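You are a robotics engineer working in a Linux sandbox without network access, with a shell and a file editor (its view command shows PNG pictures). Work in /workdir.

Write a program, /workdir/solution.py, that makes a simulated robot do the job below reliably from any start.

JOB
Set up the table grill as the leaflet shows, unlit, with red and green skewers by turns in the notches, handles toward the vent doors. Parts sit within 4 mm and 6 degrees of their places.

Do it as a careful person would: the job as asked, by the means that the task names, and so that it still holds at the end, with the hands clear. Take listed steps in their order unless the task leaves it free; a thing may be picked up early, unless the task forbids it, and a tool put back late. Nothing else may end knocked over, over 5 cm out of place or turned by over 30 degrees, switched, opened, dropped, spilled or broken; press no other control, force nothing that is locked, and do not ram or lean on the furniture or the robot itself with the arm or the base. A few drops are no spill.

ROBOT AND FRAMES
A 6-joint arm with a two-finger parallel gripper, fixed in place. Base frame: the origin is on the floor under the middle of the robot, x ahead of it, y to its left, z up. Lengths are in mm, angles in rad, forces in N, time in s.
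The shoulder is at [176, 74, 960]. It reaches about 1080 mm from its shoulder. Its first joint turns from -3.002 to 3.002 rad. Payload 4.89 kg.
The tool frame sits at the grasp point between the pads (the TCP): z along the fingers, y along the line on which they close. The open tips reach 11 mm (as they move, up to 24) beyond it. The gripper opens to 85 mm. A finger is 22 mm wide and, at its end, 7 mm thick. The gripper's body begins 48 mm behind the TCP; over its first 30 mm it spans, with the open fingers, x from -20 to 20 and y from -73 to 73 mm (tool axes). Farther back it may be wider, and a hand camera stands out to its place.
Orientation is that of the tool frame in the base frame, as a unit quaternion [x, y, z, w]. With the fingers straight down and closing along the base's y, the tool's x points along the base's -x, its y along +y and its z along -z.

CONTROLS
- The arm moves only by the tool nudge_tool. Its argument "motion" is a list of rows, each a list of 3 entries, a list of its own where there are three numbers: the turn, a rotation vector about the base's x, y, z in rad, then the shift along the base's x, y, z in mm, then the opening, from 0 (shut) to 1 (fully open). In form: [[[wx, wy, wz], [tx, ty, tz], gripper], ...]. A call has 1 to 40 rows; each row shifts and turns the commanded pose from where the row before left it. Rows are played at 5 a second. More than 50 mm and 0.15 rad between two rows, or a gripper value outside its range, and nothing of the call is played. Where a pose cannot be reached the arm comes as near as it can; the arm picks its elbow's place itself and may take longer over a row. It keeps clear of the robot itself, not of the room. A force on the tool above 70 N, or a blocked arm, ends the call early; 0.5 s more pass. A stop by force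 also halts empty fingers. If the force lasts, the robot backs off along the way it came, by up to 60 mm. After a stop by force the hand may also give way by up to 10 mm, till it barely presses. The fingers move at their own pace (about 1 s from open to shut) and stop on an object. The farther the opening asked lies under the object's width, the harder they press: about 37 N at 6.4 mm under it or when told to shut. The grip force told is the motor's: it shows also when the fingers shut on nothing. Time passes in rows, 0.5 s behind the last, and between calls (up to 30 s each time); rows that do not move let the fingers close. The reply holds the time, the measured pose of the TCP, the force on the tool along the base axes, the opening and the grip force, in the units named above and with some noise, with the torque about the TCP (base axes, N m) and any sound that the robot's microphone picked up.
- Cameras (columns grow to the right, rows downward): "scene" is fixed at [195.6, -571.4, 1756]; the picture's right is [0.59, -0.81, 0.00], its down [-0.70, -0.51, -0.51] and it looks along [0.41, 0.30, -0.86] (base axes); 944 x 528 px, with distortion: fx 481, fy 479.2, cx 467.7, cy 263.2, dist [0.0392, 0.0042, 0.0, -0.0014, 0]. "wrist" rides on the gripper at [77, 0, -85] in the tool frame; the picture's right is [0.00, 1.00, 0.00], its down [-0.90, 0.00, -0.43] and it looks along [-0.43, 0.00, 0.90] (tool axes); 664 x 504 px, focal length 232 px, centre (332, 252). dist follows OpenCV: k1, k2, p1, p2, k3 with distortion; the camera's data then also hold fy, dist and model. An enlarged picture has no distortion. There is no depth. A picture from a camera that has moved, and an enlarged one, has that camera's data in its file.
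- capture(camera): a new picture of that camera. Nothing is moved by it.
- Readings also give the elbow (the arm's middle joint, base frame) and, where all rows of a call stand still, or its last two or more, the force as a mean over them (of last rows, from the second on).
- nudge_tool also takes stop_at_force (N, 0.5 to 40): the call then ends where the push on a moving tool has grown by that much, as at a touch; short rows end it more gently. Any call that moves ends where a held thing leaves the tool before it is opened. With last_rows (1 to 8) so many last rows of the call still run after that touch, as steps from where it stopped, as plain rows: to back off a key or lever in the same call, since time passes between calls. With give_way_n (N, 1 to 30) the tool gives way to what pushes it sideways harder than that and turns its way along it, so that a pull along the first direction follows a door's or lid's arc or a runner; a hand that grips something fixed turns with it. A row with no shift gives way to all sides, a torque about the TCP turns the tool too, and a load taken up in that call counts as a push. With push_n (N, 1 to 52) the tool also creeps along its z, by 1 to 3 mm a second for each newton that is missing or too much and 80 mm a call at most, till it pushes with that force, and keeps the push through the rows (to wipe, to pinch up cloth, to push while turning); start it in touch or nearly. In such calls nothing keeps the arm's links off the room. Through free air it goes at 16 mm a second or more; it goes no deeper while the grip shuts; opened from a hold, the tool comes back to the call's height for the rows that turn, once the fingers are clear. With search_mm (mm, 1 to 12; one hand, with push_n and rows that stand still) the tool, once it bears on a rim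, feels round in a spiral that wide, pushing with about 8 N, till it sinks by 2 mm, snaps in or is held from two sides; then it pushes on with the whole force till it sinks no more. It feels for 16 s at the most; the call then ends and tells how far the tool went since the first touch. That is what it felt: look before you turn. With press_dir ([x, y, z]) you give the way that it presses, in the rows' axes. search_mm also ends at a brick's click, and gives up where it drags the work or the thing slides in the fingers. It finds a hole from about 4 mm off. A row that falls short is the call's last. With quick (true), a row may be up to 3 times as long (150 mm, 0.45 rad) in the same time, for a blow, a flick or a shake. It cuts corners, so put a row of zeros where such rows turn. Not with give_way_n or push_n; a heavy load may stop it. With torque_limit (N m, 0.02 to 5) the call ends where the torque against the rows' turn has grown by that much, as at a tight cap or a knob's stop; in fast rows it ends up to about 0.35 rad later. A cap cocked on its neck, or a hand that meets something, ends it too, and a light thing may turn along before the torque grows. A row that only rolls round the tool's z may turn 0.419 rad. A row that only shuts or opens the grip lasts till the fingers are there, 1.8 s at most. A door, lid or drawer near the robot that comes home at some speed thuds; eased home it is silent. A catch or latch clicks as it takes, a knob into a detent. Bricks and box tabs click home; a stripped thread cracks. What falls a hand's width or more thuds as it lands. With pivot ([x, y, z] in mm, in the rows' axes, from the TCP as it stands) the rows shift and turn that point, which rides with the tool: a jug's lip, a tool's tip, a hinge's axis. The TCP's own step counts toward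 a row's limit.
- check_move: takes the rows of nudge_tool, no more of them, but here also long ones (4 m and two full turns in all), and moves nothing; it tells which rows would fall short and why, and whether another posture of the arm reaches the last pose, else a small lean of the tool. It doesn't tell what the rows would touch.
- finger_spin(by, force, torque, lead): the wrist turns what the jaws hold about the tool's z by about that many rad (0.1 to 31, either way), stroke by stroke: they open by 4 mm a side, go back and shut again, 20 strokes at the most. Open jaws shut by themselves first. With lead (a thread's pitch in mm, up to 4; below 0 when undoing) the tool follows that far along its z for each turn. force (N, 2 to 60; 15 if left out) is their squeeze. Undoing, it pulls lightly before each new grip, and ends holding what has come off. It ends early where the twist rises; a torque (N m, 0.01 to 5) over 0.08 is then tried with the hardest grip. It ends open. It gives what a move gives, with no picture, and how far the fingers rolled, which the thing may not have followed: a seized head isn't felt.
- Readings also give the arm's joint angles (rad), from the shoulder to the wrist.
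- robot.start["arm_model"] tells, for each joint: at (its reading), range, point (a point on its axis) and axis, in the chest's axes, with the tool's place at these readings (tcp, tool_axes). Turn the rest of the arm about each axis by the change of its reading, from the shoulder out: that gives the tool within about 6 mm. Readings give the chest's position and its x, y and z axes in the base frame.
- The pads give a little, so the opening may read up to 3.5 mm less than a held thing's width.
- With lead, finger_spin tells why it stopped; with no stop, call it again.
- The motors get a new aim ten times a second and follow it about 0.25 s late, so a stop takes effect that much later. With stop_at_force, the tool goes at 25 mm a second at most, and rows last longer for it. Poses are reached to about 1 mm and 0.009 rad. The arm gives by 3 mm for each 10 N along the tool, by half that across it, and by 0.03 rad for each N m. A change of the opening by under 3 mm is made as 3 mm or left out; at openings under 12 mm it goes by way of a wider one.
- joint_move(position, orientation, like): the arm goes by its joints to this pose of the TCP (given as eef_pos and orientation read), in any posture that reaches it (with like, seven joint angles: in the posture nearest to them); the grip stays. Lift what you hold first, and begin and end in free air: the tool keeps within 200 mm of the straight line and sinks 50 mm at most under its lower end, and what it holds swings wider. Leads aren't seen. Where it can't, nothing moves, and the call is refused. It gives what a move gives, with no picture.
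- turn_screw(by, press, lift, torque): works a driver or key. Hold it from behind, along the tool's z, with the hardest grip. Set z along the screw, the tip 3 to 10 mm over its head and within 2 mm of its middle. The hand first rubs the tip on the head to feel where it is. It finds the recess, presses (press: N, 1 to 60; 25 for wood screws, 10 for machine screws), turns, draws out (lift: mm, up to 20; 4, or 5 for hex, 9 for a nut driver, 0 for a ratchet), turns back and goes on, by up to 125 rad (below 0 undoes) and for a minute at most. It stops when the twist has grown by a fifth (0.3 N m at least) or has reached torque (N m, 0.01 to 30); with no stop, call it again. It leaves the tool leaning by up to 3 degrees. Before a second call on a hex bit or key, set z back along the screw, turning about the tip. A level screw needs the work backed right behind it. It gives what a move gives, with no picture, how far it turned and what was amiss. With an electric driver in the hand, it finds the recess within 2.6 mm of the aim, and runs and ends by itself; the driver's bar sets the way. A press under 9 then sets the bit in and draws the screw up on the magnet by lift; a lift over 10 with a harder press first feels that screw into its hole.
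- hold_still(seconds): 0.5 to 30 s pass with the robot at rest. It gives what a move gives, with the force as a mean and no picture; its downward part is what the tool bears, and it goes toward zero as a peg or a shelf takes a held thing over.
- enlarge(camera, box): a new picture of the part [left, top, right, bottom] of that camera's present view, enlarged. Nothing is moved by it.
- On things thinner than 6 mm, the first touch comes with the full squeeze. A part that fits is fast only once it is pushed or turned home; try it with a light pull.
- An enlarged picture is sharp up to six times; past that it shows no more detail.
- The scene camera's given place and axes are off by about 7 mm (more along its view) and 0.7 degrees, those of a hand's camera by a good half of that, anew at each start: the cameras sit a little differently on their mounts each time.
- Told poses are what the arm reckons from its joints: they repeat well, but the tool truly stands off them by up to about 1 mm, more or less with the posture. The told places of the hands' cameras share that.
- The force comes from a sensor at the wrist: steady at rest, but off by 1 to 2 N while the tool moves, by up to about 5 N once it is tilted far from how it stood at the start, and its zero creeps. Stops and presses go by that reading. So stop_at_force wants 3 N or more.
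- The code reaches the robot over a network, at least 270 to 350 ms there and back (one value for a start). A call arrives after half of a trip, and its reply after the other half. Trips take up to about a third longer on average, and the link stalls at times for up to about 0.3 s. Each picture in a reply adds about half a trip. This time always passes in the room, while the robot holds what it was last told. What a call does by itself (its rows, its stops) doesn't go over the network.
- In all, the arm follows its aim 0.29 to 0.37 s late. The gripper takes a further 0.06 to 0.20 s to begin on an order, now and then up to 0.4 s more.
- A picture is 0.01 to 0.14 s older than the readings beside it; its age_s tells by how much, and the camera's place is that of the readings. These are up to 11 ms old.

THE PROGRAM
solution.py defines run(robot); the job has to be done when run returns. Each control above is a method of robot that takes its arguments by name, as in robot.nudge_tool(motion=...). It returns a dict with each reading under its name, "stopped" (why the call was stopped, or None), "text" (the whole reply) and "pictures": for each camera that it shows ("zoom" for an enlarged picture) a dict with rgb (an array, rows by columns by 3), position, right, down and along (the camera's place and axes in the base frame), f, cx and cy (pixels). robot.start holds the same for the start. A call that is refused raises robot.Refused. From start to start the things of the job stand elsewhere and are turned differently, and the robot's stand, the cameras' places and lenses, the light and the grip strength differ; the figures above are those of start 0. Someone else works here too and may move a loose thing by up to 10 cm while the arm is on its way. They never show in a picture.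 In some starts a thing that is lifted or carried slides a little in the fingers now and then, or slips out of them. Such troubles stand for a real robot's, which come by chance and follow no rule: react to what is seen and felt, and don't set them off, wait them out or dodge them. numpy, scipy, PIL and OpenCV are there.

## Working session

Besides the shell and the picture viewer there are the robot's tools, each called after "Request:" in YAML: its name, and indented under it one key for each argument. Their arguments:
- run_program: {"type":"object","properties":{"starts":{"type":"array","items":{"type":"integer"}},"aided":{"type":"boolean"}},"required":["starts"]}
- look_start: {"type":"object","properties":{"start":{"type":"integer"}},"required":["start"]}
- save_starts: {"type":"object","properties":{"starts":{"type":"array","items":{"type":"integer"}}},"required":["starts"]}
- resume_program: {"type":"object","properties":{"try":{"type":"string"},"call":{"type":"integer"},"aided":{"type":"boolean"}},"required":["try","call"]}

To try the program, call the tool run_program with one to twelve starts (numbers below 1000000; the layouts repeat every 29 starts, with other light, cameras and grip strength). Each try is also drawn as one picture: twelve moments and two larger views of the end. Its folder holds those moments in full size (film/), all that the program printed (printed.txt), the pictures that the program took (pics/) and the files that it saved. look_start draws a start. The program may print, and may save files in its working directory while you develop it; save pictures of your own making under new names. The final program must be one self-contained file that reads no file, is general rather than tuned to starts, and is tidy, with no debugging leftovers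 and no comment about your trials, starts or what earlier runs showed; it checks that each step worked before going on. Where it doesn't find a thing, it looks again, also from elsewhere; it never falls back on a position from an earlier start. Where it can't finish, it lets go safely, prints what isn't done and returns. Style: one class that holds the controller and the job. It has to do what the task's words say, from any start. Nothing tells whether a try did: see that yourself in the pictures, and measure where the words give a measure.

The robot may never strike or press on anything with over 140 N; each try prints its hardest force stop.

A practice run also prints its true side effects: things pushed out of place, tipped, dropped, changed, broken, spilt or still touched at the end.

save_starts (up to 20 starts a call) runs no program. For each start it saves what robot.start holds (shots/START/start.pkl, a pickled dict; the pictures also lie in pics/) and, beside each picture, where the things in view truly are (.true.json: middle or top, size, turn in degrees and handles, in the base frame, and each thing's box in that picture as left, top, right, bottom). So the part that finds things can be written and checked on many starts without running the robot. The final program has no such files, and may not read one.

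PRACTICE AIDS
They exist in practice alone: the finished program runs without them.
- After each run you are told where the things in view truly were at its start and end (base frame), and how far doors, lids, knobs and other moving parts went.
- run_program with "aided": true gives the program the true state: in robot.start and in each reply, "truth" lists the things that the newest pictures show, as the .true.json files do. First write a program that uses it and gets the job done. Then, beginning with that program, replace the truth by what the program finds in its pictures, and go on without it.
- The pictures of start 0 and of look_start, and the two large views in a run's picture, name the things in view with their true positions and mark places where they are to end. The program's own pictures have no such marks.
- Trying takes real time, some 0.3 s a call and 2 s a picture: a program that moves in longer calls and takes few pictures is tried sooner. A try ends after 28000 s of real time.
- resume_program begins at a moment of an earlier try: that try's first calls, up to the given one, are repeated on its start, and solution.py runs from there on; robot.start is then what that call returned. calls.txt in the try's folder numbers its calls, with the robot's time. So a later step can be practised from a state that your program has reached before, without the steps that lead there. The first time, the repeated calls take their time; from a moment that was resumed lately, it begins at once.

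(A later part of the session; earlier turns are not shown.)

```bash
cd /workdir && cat src/a_models.py
```

```text
"""Sets up the table grill as its leaflet shows.

Every part has a wire model that is found in the hand camera's pictures and fitted to their edges.
Grasps and paths are checked against the fitted models, tight fits are felt home, and each part is
looked at again once it is let go. Lengths are in mm; poses are 4x4 matrices in the base frame.
"""
import functools
import itertools
from types import SimpleNamespace as Record

import cv2
import numpy as np
from numpy.linalg import inv, norm
from scipy.spatial import ConvexHull
from scipy.spatial.transform import Rotation

UP = np.array([0.0, 0.0, 1.0])
SIDES = (-1, 1)


# ---------------------------------------------------------------- poses

def pose(axes=np.eye(3), place=(0, 0, 0)):
    result = np.eye(4)
    result[:3, :3], result[:3, 3] = axes, place
    return result


def shift(x=0.0, y=0.0, z=0.0):
    return pose(place=(x, y, z))


def twist(six):
    """The pose of a shift (mm) and a rotation vector (rad)."""
    return pose(cv2.Rodrigues(np.array(six[3:], float))[0], six[:3])


def turn(axis, degrees):
    return twist(np.r_[0, 0, 0, np.eye(3)["xyz".index(axis)] * np.radians(degrees)])


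def carry(frame, points):
    return np.asarray(points, float) @ frame[:3, :3].T + frame[:3, 3]


def spin(a, b):
    """The rotation vector that turns pose a into pose b."""
    return Rotation.from_matrix(b[:3, :3] @ a[:3, :3].T).as_rotvec()


def apart(a, b):
    """Millimetres and degrees between two poses."""
    cosine = ((a[:3, :3] * b[:3, :3]).sum() - 1) / 2
    return norm(a[:3, 3] - b[:3, 3]), np.degrees(np.arccos(np.clip(cosine, -1, 1)))


def slant(direction):
    """Degrees between a unit vector and the vertical."""
    return np.degrees(np.arccos(np.clip(direction[2], -1, 1)))


def heading(direction):
    return np.degrees(np.arctan2(direction[1], direction[0]))


def unit(vectors):
    return vectors / np.maximum(norm(vectors, axis=-1, keepdims=True), 1e-9)


DOWN = turn("y", 180)


# ---------------------------------------------------------------- convex bodies

def block(x0, x1, y0, y1, z0, z1):
    return np.array(list(itertools.product((x0, x1), (y0, y1), (z0, z1))), float)


def drum(radius, z0, z1, sides=16):
    angles = np.arange(sides) * 2 * np.pi / sides
    return np.array([(radius * np.cos(a), radius * np.sin(a), z) for z in (z0, z1) for a in angles])


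def solid(bodies):
    """The faces of some convex bodies, each given by its corners."""
    faces = [np.unique(ConvexHull(body).equations.round(5) + 0.0, axis=0) for body in bodies]
    return Record(planes=np.vstack(faces), first=np.cumsum([0] + [len(f) for f in faces[:-1]]))


def skin(bodies, step):
    """Points on the surface of some convex bodies."""
    points = []
    for body in bodies:
        for a, b, c in body[ConvexHull(body).simplices]:
            count = int(max(norm(a - b), norm(b - c), norm(c - a)) / step) + 1
            i, j = np.triu_indices(count + 1)
            points.append(a + np.outer(i, b - a) / count + np.outer(count - j, c - a) / count)
    points = np.vstack(points)
    keep = np.unique(np.round(points / (0.6 * step)), axis=0, return_index=True)[1]
    return np.vstack([points[keep], *bodies])


def depths(body, points):
    """How far each point is outside a solid (below 0: inside)."""
    heights = body.planes @ np.vstack([points.T, np.ones(len(points))])
    return np.min([rows.max(0) for rows in np.split(heights, body.first[1:])], axis=0)


def distance(a, b, into, most):
    """The least distance of model a, which stands at into in b's frame, from b, if it is under most."""
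    reach = np.abs(into[:3, :3]) @ a.half + b.half + most
    if (np.abs(carry(into, a.middle) - b.middle) > reach).any():
        return most
    for one, other, frame in ((a, b, into), (b, a, inv(into))):
        points = carry(frame, one.skin)
        near = points[(np.abs(points - other.middle) < other.half + most).all(1)]
        if not len(near):
            break
        most = min(most, depths(other.solid, near).min())
    return most


def hides(body, points, eye, slack):
    """Which of the points a solid, shrunk by slack, hides from the eye."""
    heights = points @ body.planes[:, :3].T + body.planes[:, 3] + slack
    rates = body.planes[:, :3] @ eye + body.planes[:, 3] + slack - heights
    times = -heights / np.where(np.abs(rates) < 1e-9, 1e-9, rates)
    enter = np.maximum.reduceat(np.where(rates <= -1e-9, times, 0), body.first, axis=1)
    leave = np.minimum.reduceat(np.where(rates > -1e-9, times, 1), body.first, axis=1)
    return (np.maximum(enter, 0) < np.minimum(leave, 1)).any(1)


# ---------------------------------------------------------------- wire models
# An edge point is a row: place, direction, and the radius of the rod whose outline it marks.

def line(a, b, step=5.0, radius=0.0):
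    a, b = np.array(a, float), np.array(b, float)
    count = max(2, int(norm(b - a) / step))
    places = a + np.outer((np.arange(count) + 0.75) / (count + 0.5), b - a)
    return np.c_[places, np.tile(unit(b - a), (count, 1)), np.full(count, radius)]


def rod(a, b, radius, step=5.0):
    return np.vstack([line(a, b, step, side * radius) for side in SIDES])


def loop(corners, step=5.0):
    return np.vstack([line(a, b, step) for a, b in zip(corners, np.roll(corners, 1, axis=0))])


def oblong(x0, x1, y0, y1, z, step=5.0):
    return loop([(x0, y0, z), (x1, y0, z), (x1, y1, z), (x0, y1, z)], step)


def cage(x0, x1, y0, y1, z0, z1, step=5.0):
    posts = [line((x, y, z0), (x, y, z1), step) for x in (x0, x1) for y in (y0, y1)]
    return np.vstack([oblong(x0, x1, y0, y1, z0, step), oblong(x0, x1, y0, y1, z1, step), *posts])


def hoop(frame, radius, count=32):
    a = np.arange(count) * 2 * np.pi / count
    outward, along = np.c_[np.cos(a), np.sin(a), 0 * a], np.c_[-np.sin(a), np.cos(a), 0 * a]
    return np.c_[carry(frame, radius * outward), along @ frame[:3, :3].T, 0 * a]


def patch(colour, xs, ys, zs):
    return [(colour, point) for point in itertools.product(xs, ys, zs)]


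def model(edges, bodies, spots=(), rests=(np.eye(4),), twins=(np.eye(4),), span=360, skin_step=5.0):
    """rests: the ways it lies on a top; twins: turns that leave it as it is; span: its distinct yaws."""
    corners = np.vstack(bodies)
    middle = (corners.min(0) + corners.max(0)) / 2
    return Record(edges=np.vstack(edges), bodies=bodies, solid=solid(bodies), skin=skin(bodies, skin_step),
                  corners=corners, middle=middle, half=corners.max(0) - middle,
                  radius=norm(corners - middle, axis=1).max(),
                  colours=[c for c, _ in spots], spots=np.array([p for _, p in spots], float).reshape(-1, 3),
                  rests=rests, twins=twins, span=span)


HALF_TURN = (np.eye(4), turn("z", 180))
RIM = 110.0
MAT_THICKNESS = 8.0
NOTCHES = (-95, -57, -19, 19, 57, 95)


def grill_model():
    """Origin under the middle of the body, x along it, the vent doors toward -y."""
    edges = [hoop(shift(0, 107.4, 85.7), 27.9), hoop(shift(0, 107.4, 85.7), 24.0)]
    bodies = [block(-135, 135, -77, 77, 0, 28), carry(shift(0, 107.4), drum(22, 61, 65.7))]
    for k in range(12):
        bodies.append(carry(shift(0, 107.4) @ turn("z", 30 * k), block(24.2, 27.5, -7, 7, 78, 85.7)))
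    for s in SIDES:
        edges += [line((-110, s * 53.9, RIM), (110, s * 53.9, RIM), 7),
                  line((s * 110.3, -40, RIM), (s * 110.3, 40, RIM), 5)]
        bodies += [block(-135, 135, s * 54, s * 77, 0, RIM), block(s * 124.4, s * 135, -77, 77, 0, RIM),
                   block(s * 110.3, s * 135, -40, 40, 0, RIM), block(s * 110.3, s * 135, -77, 77, 0, 100),
                   block(s * 60 - 32.7, s * 60 + 32.7, -86.4, -76, 22, 26)]
        for z in (91.8, 81.9, 21.8):
            edges += [line((-118, s * 77.6, z), (118, s * 77.6, z), 12),
                      line((s * 135.7, -60, z), (s * 135.7, 60, z), 12)]
        for t in SIDES:
            lip, inner, outer = (s * 60 + t * x for x in (21.0, 29.0, 32.7))
            edges += [line((s * 119.9, t * 77.6, 25), (s * 119.9, t * 77.6, 80), 8),
                      line((s * 135.7, t * 62.2, 25), (s * 135.7, t * 62.2, 80), 8),
                      oblong(s * 110.3, s * 124.2, t * 40, t * 53, RIM, 4)[3:],
                      line((outer, -86.4, 61.7), (outer, -78, 61.7), 3),
                      line((inner, -82.6, 61.7), (inner, -78, 61.7), 3),
                      line((lip, -82.6, 61.7), (inner, -82.6, 61.7), 3),
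                      line((outer, -86.4, 25), (outer, -86.4, 60), 7),
                      line((lip, -86.4, 30), (lip, -86.4, 60), 7)]
            bodies += [block(inner, outer, -86.4, -76, 22, 61.7), block(lip, outer, -86.4, -82.6, 22, 61.7)]
    return model(edges, bodies, skin_step=20)


def rim_model():
    """The grill as it looks from afar."""
    edges = [oblong(-134.6, 134.6, -76.8, 76.8, 108, 10), oblong(-110.3, 110.3, -54, 54, RIM, 10),
             hoop(shift(0, 107.4, 85.7), 27.9, 16)]
    spots = patch("cream", range(-120, 121, 40), (-66, 66), [RIM]) + patch("cream", (-123, 123), (-25, 25), [RIM])
    return model(edges, [block(-134, 134, -76, 76, 0, 107)], spots + patch("dark", (-8, 8), (107, 118), [66]),
                 skin_step=40)


def pan_model():
    bodies = [block(-109, 109, -52, 52, 0, 2), block(-20, 20, -6, 6, 2, 20)]
    for s in SIDES:
        bodies += [block(-109, 109, s * 50.5, s * 52, 0, 22), block(s * 107.5, s * 109, -52, 52, 0, 22)]
    edges = [oblong(-108.3, 108.3, -51.5, 51.5, 21.8), oblong(-19.6, 19.6, -5.6, 5.6, 19.7, 6)]
    return model(edges, bodies, twins=HALF_TURN, span=180, skin_step=7)


def grate_model():
    edges = [cage(-108.8, 108.8, -51.8, 51.8, 0, 4.7, 8), oblong(-5.7, 5.7, -19.8, 19.8, 22.5, 7)]
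    for k, s, t in itertools.product(range(-6, 7), SIDES, SIDES):
        edges.append(line((k * 14.57 + s * 3.1, t * 6, 4.7), (k * 14.57 + s * 3.1, t * 42, 4.7), 18))
    spots = patch("dark", range(-90, 91, 45), (-48, 0, 48), [5]) + patch("dark", (-105, 105), (-25, 25), [5])
    return model(edges, [block(-109, 109, -52, 52, 0, 5), block(-6, 6, -20, 20, 5, 23)], spots,
                 twins=HALF_TURN, span=180, skin_step=7)


def log_model():
    body = drum(15.5, -40, 40, 6)[:, [2, 0, 1]]
    edges = [loop(body[:6]), loop(body[6:])] + [line(a, b) for a, b in zip(body[:6], body[6:])]
    spots = patch("dark", (-33, -11, 11, 33), (-11, 11), [7.8]) + patch("dark", (-33, 0, 33), [0], [13.4])
    twins = [half @ turn("x", 60 * k) for half in HALF_TURN for k in range(6)]
    return model(edges, [body], spots, [shift(z=13.4)], twins, 180)


def on_knob(degrees, z=0.0):
    """A door that lies on its knob, the plate rising by so many degrees toward its top edge."""
    return shift(0, 24, z + 1.3) @ turn("x", 90 - degrees)


ON_BACK = shift(0, -27, 1.5) @ turn("x", -90)


def door_model():
    """Origin in the middle of the plate's lower edge, the knob toward -y."""
    edges = [cage(-27.9, 27.9, -1.3, 1.3, 0.1, 53.8, 4), cage(-7.5, 7.5, -21, -1.5, 37.5, 52.5, 5)]
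    for x, y in itertools.product((-12, 0, 12), (-1.5, 1.5)):
        edges.append(loop([(x - 2.4, y, 8), (x + 2.4, y, 8), (x + 2.4, y, 28), (x - 2.4, y, 28)], 5))
    spots = patch("brass", (-21, 21), (-1.5, 1.5), (6, 20, 34, 48)) + patch("brass", (-8, 8), [1.5], (35, 47))
    spots += patch("knob", (-4, 4), [-21.5], (41, 49)) + patch("knob", (-4, 4), (-9, -17), [53])
    rests = [on_knob(28), on_knob(17), on_knob(38, -8), on_knob(28, -8), on_knob(0, 20), on_knob(-13, 24), ON_BACK,
             np.eye(4)]
    return model(edges, [block(-28, 28, -1.5, 1.5, 0, 54), block(-8, 8, -21.5, -1.5, 37, 53)], spots, rests,
                 skin_step=4)


def rail_model():
    ends = [-124] + [x + s * 6.7 for x in NOTCHES for s in SIDES] + [124]
    edges = [oblong(a, b, -6, 6, 22, 4) for a, b in zip(ends[::2], ends[1::2])]
    edges += [oblong(-124, 124, -6, 6, 0, 16)] + [line((x, y, 0), (x, y, 22)) for x in (-124, 124) for y in (-6, 6)]
    edges += [line((x, y, 13), (x + s * 6.7, y, 22)) for x in NOTCHES for s in SIDES for y in (-6, 6)]
    bodies = [block(-124, 124, -6, 6, 0, 13)] + [block(a, b, -6, 6, 0, 22) for a, b in zip(ends[::2], ends[1::2])]
    return model(edges, bodies, twins=HALF_TURN, span=180)


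def pot_model():
    edges = [hoop(shift(z=52), 20.2), hoop(shift(z=51.5), 22.4, 16), hoop(shift(z=2.5), 22.1, 24),
             rod((0, 0, 4), (0, 0, 50), 22.5, 4)]
    spots = [("brown", p) for p in drum(21.3, 52, 52, 8)[:8]] + [("brown", p) for p in drum(22.5, 22, 40, 8)]
    return model(edges, [drum(22.8, 0, 52)], spots, [np.eye(4), shift(0, 6, -2) @ turn("x", 16)],
                 [turn("z", a) for a in range(0, 360, 15)])


def skewer_model(colour):
    """Origin in the middle of the food, the tip toward +y."""
    edges = [oblong(-4.35, 4.35, -113.6, -81.3, 0.7, 3), rod((0, -80, 0), (0, -33, 0), 1.4),
             rod((0, 34, 0), (0, 60, 0), 0.7)]
    bodies = [block(-4.35, 4.35, -113.6, -81.3, -1.2, 1.2), block(-0.7, 0.7, -82, 71, -0.7, 0.7)]
    spots = patch("wood", [0], (-108, -98, -88), [1.2])
    for y, tint in ((-21.6, colour), (0, "red"), (21.6, colour)):
        if tint == "red":
            edges.append(cage(-10.2, 10.2, y - 10.2, y + 10.2, -9.3, 9.3))
            bodies.append(block(-10.3, 10.3, y - 10.3, y + 10.3, -9.6, 9.6))
        else:
            edges += [hoop(shift(x, y) @ turn("y", 90), 9.6, 12) for x in (-10.7, 10.7)]
            edges.append(rod((-10, y, 0), (10, y, 0), 9.8))
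            bodies.append(carry(shift(y=y) @ turn("y", 90), drum(9.8, -10.8, 10.8, 8)))
        spots += patch(tint, (-5, 5), (y - 4, y + 4), [9.6])
    return model(edges, bodies, spots, [shift(z=10)], (np.eye(4), turn("y", 180)))


def mat_model():
    """The heat board with its two slotted stands for the doors."""
    edges, bodies = [oblong(-440, 440, -165, 165, -1, 30)], [block(-440, 440, -165, 165, -MAT_THICKNESS, 0)]
    for x in (-385, -295):
        edges.append(oblong(x - 32.5, x + 32.5, -131.2, -120.8, 22, 8))
        bodies += [block(x - 33, x + 33, -126 + s * 2, -126 + s * 5.5, 0, 22) for s in SIDES]
    spots = patch("grey", range(-425, 426, 85), (-155, 155), [0]) + patch("wood", (-455, 455), (-100, 0, 100), [-8])
    shape = model(edges, bodies, spots, skin_step=200)
    shape.skin = skin(bodies[1:], 6)
    return shape


def leaflet_model():
    """Origin in the middle of the sheet's lower edge."""
    sheet = turn("x", -38)
    corners = carry(sheet, [(-210, 0, 297), (-210, 0, 0), (210, 0, 0), (210, 0, 297)])
    edges = [line(corners[1], corners[2], 10)] + [line(carry(sheet, (x, 0, 0)), carry(sheet, (x, 0, 70)))
                                                  for x in (-210, 210)]
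    spots = [("white", p) for p in carry(sheet, [(x, 0, 16) for x in range(-190, 191, 38)])]
    spots += patch("wood", range(-190, 191, 76), [-12], [0])
    return model(edges, [np.vstack([corners, [(-210, 200, 0), (210, 200, 0)]])], spots,
                 [shift(z=-MAT_THICKNESS)], skin_step=200)


MODELS = {"grill": grill_model(), "rim": rim_model(), "mat": mat_model(), "leaflet": leaflet_model(),
          "fire grate": grate_model(), "ash pan": pan_model(), "rail": rail_model(),
          "green skewer": skewer_model("green"), "red skewer": skewer_model("red"),
          "log": log_model(), "vent door": door_model(), "glaze pot": pot_model()}


# ---------------------------------------------------------------- the hand

FULL_OPENING = 85.0
CAMERA = shift(77, 0, -85) @ turn("y", -25.5) @ turn("z", 90)


def tip_reach(width):
    """How far the finger tips stand beyond the TCP at this opening."""
    return np.sqrt(57.5 ** 2 - (width / 2 - 5.5) ** 2) - 33.0


def link(a, b, radius, half_depth):
    """A finger link between two pivots (y, z) of the tool frame."""
    ends = drum(radius, -half_depth, half_depth, 8)[:, [2, 0, 1]]
    return np.vstack([ends + (0, *a), ends + (0, *b)])


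@functools.lru_cache(maxsize=None)
def hand_model(width):
    y, tip = width / 2, tip_reach(width)
    swing = 0.8 * (1 - width / FULL_OPENING)
    knuckle = (30.6 + 31.7 * np.cos(swing - 0.12), -83.5 + 31.7 * np.sin(swing - 0.12))
    elbow, root = (y + 24.3, tip - 50.5), (y + 7.5, tip - 44.5)
    finger = [np.vstack([block(-11, 11, y, y + 6.7, tip - 37.5, tip - 3), block(-8, 8, y, y + 6.7, tip - 3, tip)]),
              np.vstack([block(-7.5, 7.5, y, y + 11.5, tip - 6, tip - 7),
                         block(-7.5, 7.5, y, y + 13.5, tip - 12, tip - 43)]),
              link(root, elbow, 6.3, 13.5), link(elbow, knuckle, 6.3, 13.5), link(root, (13.2, -77.5), 6.5, 19.5)]
    fingers = [body * (1, s, 1) for body in finger for s in SIDES]
    palm = [np.vstack([block(-19, 19, -22, 22, -48, -49), block(-19, 19, -42, 42, -75, -100)]),
            drum(39, -200, -100), block(-56, -33, -22, 22, -122, -82), block(38, 76, -6, 6, -126, -100),
            carry(CAMERA, block(-16, 16, -16, 16, -29, 1))]
    points = np.vstack([skin(fingers[:4], 4), skin(fingers[4:], 7), skin(palm, 12)])
    middle = (points.min(0) + points.max(0)) / 2
    return Record(bodies=fingers + palm[:1], cover=solid(fingers + palm[:1]), solid=solid(fingers + palm),
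                  skin=points, corners=np.vstack(fingers + palm), middle=middle, half=points.max(0) - middle)


# ---------------------------------------------------------------- the arm

UPPER_ARM, FOREARM, SIDESTEP, WRIST_LINK, HAND_LENGTH, WRIST_RADIUS = 425.0, 392.0, 134.0, 100.0, 242.0, 62.0


def posture(tool, shoulder):
    """The elbow's bend, the wrist's roll and the wrist joints' places at a pose; None if it is out of reach."""
    x, y, z = tool[:3, :3].T
    wrist = tool[:3, 3] - HAND_LENGTH * z - shoulder
    radius = np.hypot(*wrist[:2])
    if radius < 2 * SIDESTEP:
        return None
    pan = np.arctan2(wrist[1], wrist[0]) - np.arcsin(SIDESTEP / radius)
    ahead, aside = np.array([np.cos(pan), np.sin(pan), 0]), np.array([-np.sin(pan), np.cos(pan), 0])
    axis = ahead * z[2] - UP * (ahead @ z)
    axis /= max(np.sqrt(axis @ axis), 1e-9)
    joint = wrist + WRIST_LINK * axis
    cosine = ((joint @ ahead) ** 2 + joint[2] ** 2 - UPPER_ARM ** 2 - FOREARM ** 2) / (2 * UPPER_ARM * FOREARM)
    bend, roll = np.arccos(min(max(cosine, -1), 1)), np.arctan2(-axis @ y, axis @ x)
    if not 0.28 < bend < 2.68 or abs(roll) > 2.88 or abs(aside @ z) > 0.85 or abs(pan) > 2.9:
        return None
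    return Record(bend=bend, roll=roll, joints=shoulder + np.array([wrist, joint, joint - SIDESTEP * aside]))


def crossings(start, goal):
    """Ways between two poses on which a level thing stays level, the shorter turn first."""
    x, y, z, w = Rotation.from_matrix(goal[:3, :3] @ start[:3, :3].T).as_quat()
    yaw = (np.degrees(2 * np.arctan2(z, w)) + 180) % 360 - 180
    tilt, step = spin(start, turn("z", -yaw) @ goal), goal[:3, 3] - start[:3, 3]
    for timing, degrees in itertools.product((1, 3, 1 / 3), (yaw, yaw - np.copysign(360, yaw))):
        count = int(max(norm(step) / 40, (abs(degrees) + np.degrees(norm(tilt))) / 7.5) * max(timing, 1 / timing)) + 2
        shares = [(t ** max(1, 1 / timing), t ** max(1, timing)) for t in np.linspace(0, 1, count)]
        yield [pose((turn("z", degrees * turned) @ twist(np.r_[0, 0, 0, tilt * turned]) @ start)[:3, :3],
                    start[:3, 3] + moved * step) for moved, turned in shares]


def raised(frame, height):
    return shift(z=height) @ frame


# ---------------------------------------------------------------- grips and seats

def pinches(width, centres, yaws=(0, 180), leans=(0,), reaches=(5,), rolls=(0,), best_lean=0, cost=0.0, thin=False):
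    """Tool poses in a part's frame, the tips so far past a centre. A rolled grip rights all but a thin part."""
    grips = []
    for (rank, centre), yaw, lean, reach, roll in itertools.product(enumerate(centres), yaws, leans, reaches, rolls):
        frame = shift(*centre) @ turn("z", yaw) @ turn("y", lean)
        hand = DOWN @ shift(z=reach - tip_reach(width))
        taken = frame @ turn("x", roll) @ hand
        price = cost + 0.3 * rank + 0.03 * abs(lean - best_lean) + 0.15 * (reaches[0] - reach) + 0.1 * abs(roll)
        grips.append(Record(held=taken if thin else frame @ hand, taken=taken, width=width, cost=price))
    return grips


LEANS = (0, -10, 10, -20, 20, -30, 30, -40, 40)
ROLLS = (0, -8, 8, -14, 14, -20, 20)
SKEWER_GRIPS = pinches(8.7, [(0, -95, 0), (0, -102, 0)], (90, -90), (*LEANS, -50, 50), (5, 3.5), ROLLS, thin=True)
GRIPS = {
    "ash pan": (pinches(12, [(0, 0, 12)], (0, 180), LEANS, (6.5, 4.5, 2.5))
                + pinches(40, [(0, 0, 12)], (90, -90), LEANS, (6.5, 4.5, 2.5), cost=1.0)),
    "fire grate": (pinches(12, [(0, 0, 15)], (90, -90), LEANS, (6.5, 4.5, 2.5))
                   + pinches(40, [(0, 0, 15)], (0, 180), LEANS, (6.5, 4.5, 2.5), cost=1.0)),
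    "log": pinches(31, [(0, 0, 0), (-12, 0, 0), (12, 0, 0)], (0, 180), LEANS[:7], (5, 3.5)),
    "vent door": (pinches(16, [(0, -14, 45)], [-90], (12, 20, 28, 35, 42, 50, 58), (6, 4, 2), best_lean=35)
                  + pinches(16, [(0, -14, 45)], [90], (-12, -20, -28, -35, -42, -50, -58), (6, 4, 2), best_lean=-28)),
    "rail": pinches(12, [(x, 0, 16) for x in (0, -38, 38)], (0, 180), LEANS[:5], (4.5, 2.5), ROLLS),
    "glaze pot": pinches(46, [(0, 0, 40)], range(0, 360, 30), LEANS[:5], (14, 8)),
    "red skewer": SKEWER_GRIPS, "green skewer": SKEWER_GRIPS}
EDGE_GRIPS = [grip for s in SIDES for grip in pinches(
    56, [(0, 0, 42), (0, 0, 32), (0, 0, 20)], [s * 90], [s * lean for lean in (15, 25, 35, 45, 60, 75, 90, 110)],
    (8, 5, 3), best_lean=s * 30)]


def step(kind, seat, mouth, tight=False, standoff=0.0, lifts=(0,)):
    """A part's seat in the grill; its fit begins so far above it, and it comes down at a standoff in y."""
    return Record(kind=kind, seat=seat, mouth=mouth, tight=tight, standoff=standoff, lifts=lifts)


STEPS = [step("ash pan", shift(z=28), 82, True, lifts=(0, 2.5, 5)),
         step("fire grate", shift(z=50), 60, True, lifts=(0, 2.5, 5)),
         *[step("log", shift(x, y, 68.5), 55, lifts=(0, 4, 6, 8)) for y in (20.5, -20.5) for x in (-58, 58)],
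         *[step("vent door", shift(x, -79.8, 26), 36, True, -10) for x in (-60, 60)],
         *[step("rail", shift(0, y, 100), 10, True) for y in (46.5, -46.5)],
         step("glaze pot", shift(0, 107.4, 65.7), 20, True, 6),
         *[step(("red skewer", "green skewer")[k % 2], shift(x, 0, 115.5), 14) for k, x in enumerate(NOTCHES)]]
```

```bash
cd /workdir && cat src/b_vision.py; cat src/dev_base.py; cat tmp/e2.py; cat tmp/dev.py; cat tmp/t15.py; cat tmp/t12.py; cat tmp/sh.py; cat tmp/lg.py
```

```text
# ---------------------------------------------------------------- pictures

def make_view(picture, mount=np.eye(4), width=None):
    """A picture with its camera; a hand camera's comes with its mount's error and the jaws' opening."""
    rgb, f = np.ascontiguousarray(picture["rgb"], np.uint8), float(picture["f"])
    centre = np.array([picture["cx"], picture["cy"]], float) - 0.5
    if picture.get("dist") is not None:
        lens, plain = ([[f, 0, centre[0]], [0, fy, centre[1]], [0, 0, 1]] for fy in (picture.get("fy", f), f))
        rgb = cv2.undistort(rgb, np.array(lens), np.array(picture["dist"], float), None, np.array(plain))
    left, _, right = np.linalg.svd(np.c_[picture["right"], picture["down"], picture["along"]])
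    told = pose(left @ right, picture["position"])
    image = cv2.GaussianBlur(255 * (rgb / np.float32(255)) ** 0.7, (0, 0), 0.8)
    slopes = [cv2.Sobel(image, cv2.CV_32F, dx, 1 - dx, scale=1 / 8) for dx in (1, 0)]
    grain = float(np.median(norm(slopes[0][::3, ::3], axis=2)))
    view = Record(rgb=rgb, image=image, slopes=slopes, grain=grain, f=f, centre=centre, told=told,
                  camera=told @ mount, tool=None if width is None else told @ inv(CAMERA), width=width, tints=None)
    view.free = free_pixels(view)
    return view


def project(view, points):
    local = carry(inv(view.camera), points)
    return view.f * local[..., :2] / np.maximum(local[..., 2:], 1.0) + view.centre


def blank(mask, view, bodies, frame):
    for body in bodies:
        outline = cv2.convexHull(np.clip(project(view, carry(frame, body)), -2e4, 2e4).astype(np.int32))
        cv2.fillConvexPoly(mask, outline, 0)


def free_pixels(view):
    """Where the hand is not in the picture."""
    mask = np.ones(view.rgb.shape[:2], np.uint8)
    if view.tool is not None:
        blank(mask, view, hand_model(round(view.width)).bodies, view.tool)
    return cv2.erode(mask, np.ones((9, 9)), borderValue=0, borderType=cv2.BORDER_CONSTANT)


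def tints(view):
    """For each colour that a model names, where the picture shows it."""
    if view.tints is None:
        r, g, b = np.moveaxis(cv2.GaussianBlur(view.rgb.astype(np.float32), (0, 0), 1.0) + 4, 2, 0)
        light = (r + g + b) / 3
        usual = np.percentile(light[::4, ::4], 70)
        plain = (np.abs(r / g - 1) < 0.17) & (np.abs(b / g - 1) < 0.2)
        masks = {"red": (r > 1.7 * g) & (b > 0.7 * g), "green": (g > 1.05 * r) & (g > 1.35 * b),
                 "brown": (r > 1.1 * g) & (r > 1.14 * b) & (light < 0.8 * usual),
                 "knob": (r > 1.03 * b) & (b > 0.68 * g) & (light < 0.9 * usual),
                 "brass": (b < 0.5 * g) & (r < 1.6 * g) & (r > g),
                 "wood": (r > 1.03 * g) & (r < 1.6 * g) & (b < 0.82 * g) & (b > 0.35 * g),
                 "cream": (r > 1.03 * g) & (r < 1.35 * g) & (b < 0.95 * g) & (b > 0.66 * g) & (light > usual),
                 "dark": (light < 0.6 * usual) & (r < 1.35 * g), "grey": plain & (light > 0.4 * usual),
                 "white": plain & (light > usual)}
        view.tints = {name: mask.astype(np.uint8) for name, mask in masks.items()}
    return view.tints


def sample(image, pixels):
    pixels = pixels.astype(np.float32)
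    return cv2.remap(image, pixels[..., 0], pixels[..., 1], cv2.INTER_LINEAR, borderMode=cv2.BORDER_REPLICATE)


def in_sight(view, points, covers):
    """Which points the picture shows; covers are (solid, pose, slack)."""
    pixels = project(view, points)
    size = np.array(view.rgb.shape[1::-1])
    seen = (pixels > 5).all(1) & (pixels < size - 6).all(1)
    if view.tool is not None:
        covers = [*covers, (hand_model(round(view.width)).cover, view.tool, -1.2)]
    for body, frame, slack in covers:
        if seen.any():
            back = inv(frame)
            seen[seen] = ~hides(body, carry(back, points[seen]), carry(back, view.camera[:3, 3]), slack)
    return seen


def outline(edges, frame, eye):
    """Places and directions of a model's edge points as the eye sees them."""
    points, along = carry(frame, edges[:, :3]), edges[:, 3:6] @ frame[:3, :3].T
    across = np.cross(along, unit(eye - points))
    return points + edges[:, 6:] * unit(across), along, norm(across, axis=1) > 0.3


def match(view, edges, frame, covers, reach):
    """For each edge point in sight, the likeliest edge of the picture within reach (mm) across it."""
    points, along, usable = outline(edges, frame, view.camera[:3, 3])
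    usable[usable] = in_sight(view, points[usable], covers)
    if usable.sum() < 3:
        return None
    points, along = points[usable], along[usable]
    pixels = project(view, points)
    along = unit(project(view, points + along) - pixels)
    normal = along[:, ::-1] * (1, -1)
    scale = carry(inv(view.camera), points)[:, 2] / view.f
    span = np.maximum(reach / scale, 2.0)
    step = max(0.5, span.max() / 24)
    offsets = step * np.arange(-int(span.max() / step) - 2, int(span.max() / step) + 3)
    across = lengthwise = 0
    for slide in (-2, 0, 2):
        grid = pixels[:, None] + offsets[:, None] * normal[:, None] + slide * along[:, None]
        dx, dy = sample(view.slopes[0], grid), sample(view.slopes[1], grid)
        across = across + (dx * normal[:, None, :1] + dy * normal[:, None, 1:]) / 3
        lengthwise = lengthwise + (dx * along[:, None, :1] + dy * along[:, None, 1:]) / 3
    slope = norm(across, axis=2)
    clean = np.clip((slope - 1.5 * norm(lengthwise, axis=2) - 1.5 * view.grain) / (4 + 2 * view.grain), 0, None)
    peaks = (slope[:, 1:-1] >= slope[:, 2:]) & (slope[:, 1:-1] >= slope[:, :-2])
    merit = peaks * clean[:, 1:-1] ** 0.4 * np.exp(-(offsets[1:-1] / span[:, None]) ** 2)
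    rows, best = np.arange(len(points)), merit.argmax(1) + 1
    before, top, after = (slope[rows, best + k] for k in (-1, 0, 1))
    found = offsets[best] + step * np.clip((before - after) / np.minimum(2 * (before + after - 2 * top), -1e-6), -1, 1)
    return Record(view=view, points=carry(inv(frame), points), normal=normal, scale=scale, offset=found,
                  pixels=pixels + found[:, None] * normal, trust=np.minimum(clean[rows, best], 1) * (merit.max(1) > 0))


def misfit(found, frame, reach):
    """Points, their misses (mm), each miss's gradient by the point's place, and robust weights."""
    view, points = found.view, carry(frame, found.points)
    miss = ((project(view, points) - found.pixels) * found.normal).sum(1) * found.scale
    local = carry(inv(view.camera), points)
    slope = np.c_[found.normal, -(found.normal * local[:, :2]).sum(1) / local[:, 2]] @ view.camera[:3, :3].T
    noise = np.hypot(0.2, 0.4 * found.scale)
    weight = found.trust / (1 + (miss / np.maximum(reach / 3, noise)) ** 2) / noise ** 2
    return points, miss, slope, weight * min(1.0, 40 / len(miss))


def jacobian(points, slope, frame):
    """How the misses change with a twist of the points about this frame's axes."""
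    return np.c_[slope @ frame[:3, :3], np.cross(points - frame[:3, 3], slope) @ frame[:3, :3]]


def firmness(spread):
    """The prior of a twist that is known to within so many mm and degrees."""
    return np.diag(1 / np.r_[spread[:3], np.radians(spread[3:])] ** 2)


def refine(shape, start, views, covers, spread, reaches=(4, 2.5, 1.5, 1), axes=None):
    """Fits a model to the pictures; spread is the doubt in its start pose, about the frame axes."""
    if axes is None:
        axes = shift(*carry(start, shape.middle))
    prior, change, frame = firmness(spread), np.zeros(6), start
    for reach in reaches:
        found = [match(view, shape.edges, frame, [(shape.solid, frame, 0.6), *covers], reach) for view in views]
        for _ in range(3):
            normal, gradient = prior.copy(), prior @ change
            for item in filter(None, found):
                points, miss, slope, weight = misfit(item, frame, reach)
                rows = jacobian(points, slope, pose(axes[:3, :3], carry(axes, change[:3])))
                normal += rows.T @ (rows * weight[:, None])
                gradient += rows.T @ (weight * miss)
            change = change - np.linalg.solve(normal, gradient)
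            frame = axes @ twist(change) @ inv(axes) @ start
    return frame


def agreement(shape, frame, views, covers):
    """0 to 1: how well the pictures show the model at this pose, by its edges and its colours."""
    covers = [(shape.solid, frame, 0.6), *covers]
    hits, tinted = [], []
    for view in views:
        found = match(view, shape.edges, frame, covers, 1.0)
        if found is not None:
            hits += list(found.trust * np.exp(-(found.offset / np.hypot(1.0, 0.8 / found.scale)) ** 2))
        if len(shape.spots):
            spots = carry(frame, shape.spots)
            pixels = project(view, spots).round().astype(int)
            tinted += [tints(view)[shape.colours[i]][pixels[i, 1], pixels[i, 0]]
                       for i in np.flatnonzero(in_sight(view, spots, covers))]
    edge_share = sum(hits) / (len(hits) + 10)
    return edge_share * (0.4 + 0.6 * np.mean(tinted)) if tinted else edge_share


# ---------------------------------------------------------------- searching a top

BINS = 12
LATTICE = np.array(list(itertools.product(np.linspace(-0.8, 0.8, 5), repeat=3)))


def make_chart(views, ground, area, cell=2.5, masked=(), margin=135):
    """The pictures laid on the level planes over an area (x0, x1, y0, y1) of the ground frame."""
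    rim = int(margin / cell)
    size = np.array([(area[1] - area[0]) / cell, (area[3] - area[2]) / cell], int) + 1
    masks = [view.free.copy() for view in views]
    for mask, view in zip(masks, views):
        for bodies, frame in masked:
            blank(mask, view, bodies, frame)
    return Record(views=views, masks=masks, ground=ground, cell=cell, size=size, rim=rim, layers={},
                  corner=np.array(area[::2], float))


def layer(chart, height):
    """Maps of the edges by direction and of the colours, for things at this height."""
    if height not in chart.layers:
        size = tuple(int(n) for n in chart.size + 2 * chart.rim)
        fine, cell = (2 * size[0], 2 * size[1]), chart.cell / 2
        origin = chart.corner - chart.rim * chart.cell - cell / 2
        grid = np.array([[cell, 0, origin[0]], [0, cell, origin[1]], [0, 0, height], [0, 0, 1]])
        maps, count = {}, np.full(size[::-1], 0.02, np.float32)
        for view, mask in zip(chart.views, chart.masks):
            lens = np.array([[view.f, 0, view.centre[0]], [0, view.f, view.centre[1]], [0, 0, 1]])
            warp = lens @ (inv(view.camera) @ chart.ground @ grid)[:3]
            lay = functools.partial(cv2.warpPerspective, M=warp, dsize=fine,
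                                    flags=cv2.INTER_LINEAR | cv2.WARP_INVERSE_MAP)
            shrink = functools.partial(cv2.resize, dsize=size, interpolation=cv2.INTER_AREA)
            pixels = cell * view.f / max(view.camera[2, 3] - chart.ground[2, 3] - height, 50)
            image = lay(cv2.GaussianBlur(view.image, (0, 0), max(0.3, 0.45 * pixels)))
            dx, dy = (cv2.Sobel(image, cv2.CV_32F, k, 1 - k, scale=1 / 8) for k in (1, 0))
            xx, xy, yy = (cv2.transform(a * b, np.ones((1, 3))) for a, b in ((dx, dx), (dx, dy), (dy, dy)))
            strength = np.clip(np.sqrt(xx + yy) / (7 * min(1, pixels) ** 0.7) - 0.3, 0, 1)
            angle = np.arctan2(2 * xy, xx - yy) / 2
            valid = shrink(lay(mask).astype(np.float32))
            count += valid
            for k in range(BINS):
                off = np.abs((angle - np.float32((k / BINS - 0.5) * np.pi)) % np.float32(np.pi) - np.float32(np.pi / 2))
                answer = cv2.dilate(strength * np.clip(1.6 - off * 4, 0, 1), np.ones((3, 3)))
                maps[k] = maps.get(k, 0) + valid * shrink(answer)
            for name, tint in tints(view).items():
                maps[name] = maps.get(name, 0) + valid * shrink(lay(tint).astype(np.float32))
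        chart.layers[height] = {key: (total + 0.005) / count for key, total in maps.items()}
    return chart.layers[height]


def template(shape, rest):
    """The level edges and the coloured spots of a resting model that show from above."""
    def shown(points, slack):
        eyes = [carry(inv(rest), (300 * x, 300 * y, 2000)) for x in SIDES for y in SIDES]
        return ~np.any([hides(shape.solid, carry(inv(rest), points), eye, slack) for eye in eyes], axis=0)
    points, along, usable = outline(shape.edges, rest, 1e5 * UP)
    keep = np.flatnonzero(usable & (np.abs(along[:, 2]) < 0.7) & shown(points, 0.6))
    keep = keep[np.linspace(0, len(keep) - 1, min(len(keep), 72)).astype(int)]
    spots = carry(rest, shape.spots)
    lit = np.flatnonzero(shown(spots, 2)) if len(spots) else []
    return points[keep], np.arctan2(along[keep, 0], -along[keep, 1]), spots[lit], [shape.colours[i] for i in lit]


def sweep(shape, chart, count, floors=(0,), variants=1, taken=()):
    """The likeliest free places of a model that rests on one of the floors, with some variants of each."""
    width, height = chart.size
    step = np.clip(np.degrees(2 * chart.cell / shape.radius), 2, 10)
    guesses = []
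    for floor, rest in itertools.product(floors, shape.rests):
        rest = shift(z=floor) @ rest
        rest = shift(*-carry(rest, shape.middle)[:2]) @ rest
        points, normals, spots, colours = template(shape, rest)
        places = np.vstack([points, spots])
        layers = [layer(chart, 8 * round((z - 4) / 8) + 4) for z in places[:, 2]]
        for yaw in np.arange(0, shape.span, step):
            cells = np.clip(np.round(carry(turn("z", yaw), places)[:, :2] / chart.cell).astype(int) + chart.rim,
                            0, 2 * chart.rim)
            keys = [*np.round((normals + np.radians(yaw)) * BINS / np.pi).astype(int) % BINS, *colours]
            totals = np.zeros((2, height, width), np.float32)
            for index, ((i, j), key, maps) in enumerate(zip(cells, keys, layers)):
                totals[int(index >= len(points))] += maps[key][j:j + height, i:i + width]
            score = totals[0] / len(points)
            if colours:
                score *= 0.3 + 0.7 * totals[1] / len(colours)
            peaks = np.flatnonzero((score >= cv2.dilate(score, np.ones((5, 5)))) & (score > 0.5 * score.max()))
            for peak in peaks[np.argsort(-score.flat[peaks])[:3 * count + 6]]:
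                place = chart.corner + chart.cell * np.array([peak % width, peak // width])
                guesses.append((score.flat[peak], place, yaw, rest))
    groups = []
    for score, place, yaw, rest in sorted(guesses, key=lambda guess: -guess[0])[:1500]:
        guess = Record(shape=shape, score=score, frame=chart.ground @ shift(*place) @ turn("z", yaw) @ rest)
        group = next((group for group in groups if overlap(guess, group[0], 14)), None)
        if group is None:
            if len(groups) == count:
                break
            if not any(overlap(guess, thing) for thing in taken):
                groups.append([guess])
        elif len(group) < variants and all(mm > 7 or degrees > 10 for mm, degrees in
                                           (offset(shape, guess.frame, other.frame) for other in group)):
            group.append(guess)
    return [guess for group in groups for guess in group]


def nearest_twin(shape, frame, other):
    """The pose that puts the model where frame does and is turned the least from other."""
    return max((frame @ twin for twin in shape.twins), key=lambda t: (t[:3, :3] * other[:3, :3]).sum())


def offset(shape, frame, other):
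    """Millimetres and degrees by which a model at one pose is off another."""
    twin = nearest_twin(shape, frame, other)
    return norm(carry(twin, shape.middle) - carry(other, shape.middle)), apart(twin, other)[1]


def overlap(a, b, margin=0.0):
    """Whether two things that were seen would have to share their room."""
    into = inv(b.frame) @ a.frame
    if norm(carry(into, a.shape.middle) - b.shape.middle) > a.shape.radius + b.shape.radius + margin:
        return False
    inside = np.abs(carry(into, a.shape.middle + a.shape.half * LATTICE) - b.shape.middle) < b.shape.half + margin
    around = np.abs(carry(inv(into), b.shape.middle + b.shape.half * LATTICE) - a.shape.middle) < a.shape.half + margin
    return max(inside.all(1).mean(), around.all(1).mean()) > 0.12


def calibrate(views, grill, mount, reaches):
    """Fits the level grill's pose and the hand camera's mount together."""
    shape = MODELS["grill"]
    prior = np.zeros((12, 12))
    prior[:6, :6], prior[6:, 6:] = firmness([50, 50, 50, 1e-4, 1e-4, 20]), firmness([6, 6, 6, 0.6, 0.6, 0.6])
    for reach in reaches:
        found = [match(view, shape.edges, grill, [(shape.solid, grill, 0.6)], reach) for view in views]
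        for _ in range(4):
            normal, gradient = prior.copy(), prior @ np.r_[np.zeros(6), mount[:3, 3], spin(np.eye(4), mount)]
            for item in filter(None, found):
                points, miss, slope, weight = misfit(item, grill, reach)
                rows = np.c_[jacobian(points, slope, grill), -jacobian(points, slope, item.view.camera)]
                normal += rows.T @ (rows * weight[:, None])
                gradient += rows.T @ (weight * miss)
            change = -np.linalg.solve(normal, gradient)
            grill, mount = grill @ twist(change[:6]), mount @ twist(change[6:])
            for view in views:
                view.camera = view.told @ mount
    return grill, mount


# ======== DEV
import pickle, time, json, traceback
np.set_printoptions(suppress=True,precision=2,linewidth=200)
def six(T): return np.r_[T[:3,3],np.degrees(spin(np.eye(4),T))].round(2)
class Spy:
    def __init__(s,robot):
        s.robot=robot; s.start=robot.start; s.Refused=robot.Refused; s.n=0; s.truth=robot.start.get('truth'); s.last=robot.start; s.log=[]
    def __getattr__(s,name):
        f=getattr(s.robot,name)
        def call(**kw):
            r=f(**kw); s.n+=1
            if r.get('truth'): s.truth=r['truth']
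            if 'eef_pos' in r: s.last=r
            s.log.append((name,kw,{k:v for k,v in r.items() if k!='pictures'}))
            if r.get('stopped'): say('    [%d] stopped:'%s.n,r['stopped'][:110],r.get('contact_force'),r.get('ft_torque'))
            for l in r['text'].split('\n'):
                if 'sound' in l.lower() or 'heard' in l.lower(): say('    [%d]'%s.n,l)
            return r
        return call
    def save(s): pickle.dump(s.log,open('log.pkl','wb'))
LOG=open('dev.txt','w')
def say(*a): print(*a,file=LOG,flush=True)
class Dev(GrillJob):
    def G(s,T): return six(inv(s.grill)@T)
    def tag(s): return f"[{s.robot.n} t{s.robot.last.get('clock',0):.0f}]"
    def find_grill(s):
        super().find_grill(); pickle.dump((s.grill,s.mount),open('cal.pkl','wb'))
    def snap(s):
        pickle.dump(dict(n=s.robot.n,grill=s.grill,mount=s.mount,biases=s.biases,opening=s.opening,things=[(t.kind,t.frame,STEPS.index(t.step) if False else next((i for i,q in enumerate(STEPS) if q is t.step),None),t.sure) for t in s.things]),open(f'snap{s.robot.n:04d}.pkl','wb'))
    def install(s,step):
        s.snap(); say(s.tag(),'INSTALL',step.kind,six(step.seat)[:2])
        try: return super().install(step)
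        except RuntimeError as e: say(s.tag(),'   SETBACK',e); raise
    def take_stock(s,views):
        super().take_stock(views); say(s.tag(),' stock',' '.join(f"{t.kind[:5]}:{t.score:.2f}" for t in s.parts() if not t.step))
    def locate(s,thing):
        try: super().locate(thing)
        finally: say(s.tag(),' locate',s.G(thing.frame),round(thing.score,2))
    def pick(s,thing,p):
        a=thing.frame@p.grip.taken; b=p.goal.frame@p.grip.held; f=thing.frame
        say(s.tag(),f" plan c{p.cost:.1f} w{p.grip.width} lean {slant(-a[:3,2]):.0f}/{slant(-b[:3,2]):.0f} roll {posture(a,s.shoulder).roll:.1f}/{posture(b,s.shoulder).roll:.1f} in {p.entry.room:.1f} out {p.exit.room:.1f}@{p.exit.opening:.0f} lift {p.lift} at",s.G(f)[:3])
        super().pick(thing,p); say(s.tag(),' picked; shift',six(inv(f)@thing.frame),'width',s.width)
    def fit(s,thing,views,starts,spread,axes=None):
        r=super().fit(thing,views,starts,spread,axes); s.lastscore=r[1]; return r
    def regard(s,seat=None):
        h=s.held.frame; r=super().regard(seat); pads=shift(z=tip_reach(s.held.width)-6)
        say(s.tag(),' regard',round(s.lastscore,2),'slide',six(inv(pads)@s.held.frame@inv(h)@pads),'grill',s.G(r)[[0,1,2,5]]); return r
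    def lower(s,*legs,**k):
        a=s.tool; r=super().lower(*legs,**k)
        if r or s.held: say(s.tag(),' lower',r,round(sum(l[0] for l in legs),1),'went',(s.grill[:3,:3].T@(s.tool[:3,3]-a[:3,3])).round(1),'F',s.force,*(['thing',s.G(s.tool@s.held.frame)] if s.held else []))
        return r
    def seated(s,thing,step,views):
        r=super().seated(thing,step,views); seat=s.grill@step.seat
        say(s.tag(),' seated',r,round(thing.score,2),six(inv(seat)@nearest_twin(thing.shape,thing.frame,seat))); return r
def run(robot):
    robot=Spy(robot); j=Dev(robot)
    try: j.work()
    except Exception: traceback.print_exc()
    robot.save()
import sys, glob, json, pickle, time
exec(open('/workdir/src/a_models.py').read()); exec(open('/workdir/src/b_vision.py').read())
from mont import mont
np.set_printoptions(suppress=True,precision=2,linewidth=170)
def pic(run,n):
    f=glob.glob(f'/workdir/runs/{run:03d}_*/pics/{n:03d}_*.png')[0]
    c=json.load(open(f[:-4]+'.json')); c['rgb']=cv2.imread(f)[...,::-1]; return c
def overlay(view,items,covers=()):
    im=(255*(view.rgb[...,::-1]/255)**.7).astype(np.uint8).copy()
    for it in items:
        shape,frame=it[:2]; col=it[2] if len(it)>2 else (0,255,0)
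        pts,_,ok=outline(shape.edges,frame,view.camera[:3,3]); pts=pts[ok]
        for u in project(view,pts[in_sight(view,pts,[(shape.solid,frame,.6),*covers])]):
            cv2.circle(im,tuple((u*16).astype(int)),14,col,-1,cv2.LINE_AA,4)
    return im
def true_grill(s):
    g=json.load(open(f'/workdir/shots/{s}/pics/000_scene.true.json'))['things'][0]
    return shift(*g['centre'][:2],748)@turn('z',g['yaw'])@shift(0,-25,0)
def six(T): return np.r_[T[:3,3],np.degrees(spin(np.eye(4),T))].round(2)
def rdir(run,s): return f'/workdir/runs/{run:03d}_start{s}'
def pics(run,s):
    out={}
    for f in sorted(glob.glob(rdir(run,s)+'/pics/*.png')):
        n=int(f.split('/')[-1][:3])
        if n==0 or 'scene' in f: continue
        c=json.load(open(f[:-4]+'.json')); c['rgb']=cv2.imread(f)[...,::-1]; out[n]=c
    return out
def sheet(run,s,ns,cols=3,scale=1.0,out='/workdir/tmp/m.png'):
    mont([glob.glob(rdir(run,s)+f'/pics/{n:03d}_*.png')[0] for n in ns],out,cols,scale)
exec(open('/workdir/src/c_job.py').read())
class Fake:
    def __init__(s,n): s.start=pickle.load(open(f'/workdir/shots/{n%29}/start.pkl','rb'))
def job(run,s):
    j=GrillJob(Fake(s)); j.grill,j.mount=pickle.load(open(rdir(run,s)+'/cal.pkl','rb')); j.things=[j.record('grill',j.grill)]; return j
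NAMES={'charcoal log':'log','notched rail':'rail','tuna skewer':'red skewer','leek skewer':'green skewer'}
def truths(run,s):
    out=[]
    for name,kw,r in pickle.load(open(rdir(run,s)+'/log.pkl','rb')):
        for t in r.get('truth') or []:
            if not any(t['centre']==u['centre'] for u in out): out.append(t)
    return out
def versus(thing,T):
    c=carry(thing.frame,thing.shape.middle)
    ts=[t for t in T if NAMES.get(t['name'],t['name'])==thing.kind]
    if not ts: return None
    t=min(ts,key=lambda t:norm(c-t['centre'])); return c-t['centre'],slant(thing.frame[:3,2])-t['tilt']%(90 if thing.kind=='log' else 999)
exec(open('dev.py').read())
def restore(run,s,n):
    d=pickle.load(open(rdir(run,s)+f'/snap{n:04d}.pkl','rb')); j=GrillJob(Fake(s)); j.grill,j.mount,j.biases=d['grill'],d['mount'],d['biases']
    for k,f,st,u in d['things']:
        t=j.record(k,f); t.step=None if st is None else STEPS[st]; t.sure=u; j.things.append(t)
    log=pickle.load(open(rdir(run,s)+'/log.pkl','rb')); off=log[0][2].get('first',0)
    j.note([r for a,b,r in log[:n-off] if 'eef_pos' in r][-1]); return j
if __name__=='__main__':
    j=restore(9,10,128); th=[t for t in j.things if t.kind=='vent door' and not t.step][0]
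    p=j.staging(th,STEPS[7],j.others(th)); goal=raised(th.frame@p.grip.taken,65)
    hub = j.grill @ shift(0, -60, CRUISE + 90) @ turn("z", 90) @ DOWN
    print(posture(j.tool,j.shoulder).roll,posture(goal,j.shoulder).roll,j.route(j.tool,hub) is None,j.route(hub,goal) is None)
    C=hand_model(85).corners
    for way in crossings(hub,goal):
        way=[raised(q,max(0,j.grill[2,3]+CRUISE-carry(q,C)[:,2].min())) for q in way]
        print([None if a is None else (round(a.roll,1),round(a.bend,1)) for a in [posture(q,j.shoulder) for q in way[::max(1,len(way)//8)]+way[-1:]]])
exec(open('dev.py').read())
import os
for s in map(int,sys.argv[1:]):
    j=job(8,s); 
    fn=f'stock{s}.pkl'
    if not os.path.exists(fn):
        P=pics(8,s); ns=sorted(P)
        j.take_stock([make_view(P[n],j.mount,85) for n in ns[6:11]]); pickle.dump([(t.kind,t.frame,t.sure) for t in j.things],open(fn,'wb'))
    j.things=[]
    for k,f,u in pickle.load(open(fn,'rb')): j.things.append(j.record(k,f)); j.things[-1].sure=u
    print('==',s,'unsure',[t.kind for t in j.parts() if not t.sure])
    def desc(p,th):
        a=th.frame@p.grip.taken; b=p.goal.frame@p.grip.held
        return f"c{p.cost:.1f} w{p.grip.width} lean {slant(-a[:3,2]):.0f}/{slant(-b[:3,2]):.0f} roll {posture(a,j.shoulder).roll:.1f}/{posture(b,j.shoulder).roll:.1f} in {p.entry.room:.1f} out {p.exit.room:.1f}@{p.exit.opening:.0f} lift {p.lift}"
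    for st in STEPS:
        seat=(j.grill@st.seat)[:3,3]
        th=min([t for t in j.things if t.kind==st.kind and not t.step],key=lambda t:norm(t.frame[:3,3]-seat))
        for k in range(4):
            t=time.time(); p=j.seating(th,st,j.others(th))
            if p: print('  ',st.kind,desc(p,th),round(time.time()-t,1)); break
            p=j.staging(th,st,j.others(th))
            if not p: print('  ',st.kind,'NONE',round(time.time()-t,1)); break
            print('   stage',st.kind,desc(p,th),'door',round(slant(p.goal.frame[:3,2])),round(time.time()-t,1)); th.frame=p.goal.landed
        th.frame=j.grill@st.seat; th.step=st
import sys,glob,pickle
from mont import mont
run,s,cols,scale=int(sys.argv[1]),int(sys.argv[2]),int(sys.argv[3]),float(sys.argv[4])
d=f'/workdir/runs/{run:03d}_start{s}'
log=pickle.load(open(d+'/log.pkl','rb'))
off=log[0][2].get('first',0) if log else 0
calls=[i+1+off for i,(n,k,r) in enumerate(log) if n in('capture','enlarge')]
files=[f for f in sorted(glob.glob(d+'/pics/*.png'),key=lambda f:int(f.split('/')[-1].split('_')[0])) if not f.split('/')[-1].startswith('000')][-len(calls):]
M=dict(zip(calls,files)); out=[]
for a in sys.argv[5:]:
    lo,hi=(a.split('-')*2)[:2]; out+=[(n,f) for n,f in M.items() if int(lo)<=n<=int(hi)]
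print([n for n,f in out]); mont([f for n,f in out],'/workdir/tmp/m.png',cols,scale)
import sys,pickle,numpy as np
run,s=int(sys.argv[1]),int(sys.argv[2])
log=pickle.load(open(f'/workdir/runs/{run:03d}_start{s}/log.pkl','rb')); off=log[0][2].get('first',0)
for a in sys.argv[3:]:
    lo,hi=map(int,(a.split('-')*2)[:2])
    for n in range(lo,hi+1):
        name,kw,r=log[n-1-off]
        if 'eef_pos' in r:
            m=kw.get('motion'); print(n,name[:5],len(m) if m else '',np.sum([x[1] for x in m],0).round(1) if m else '',round(m[-1][2]*85,1) if m else '','|',r['eef_pos'],'w',r['gripper_width'],r['gripper_force'],'F',r['contact_force'],r['ft_torque'],(r.get('stopped') or '')[:60])
```

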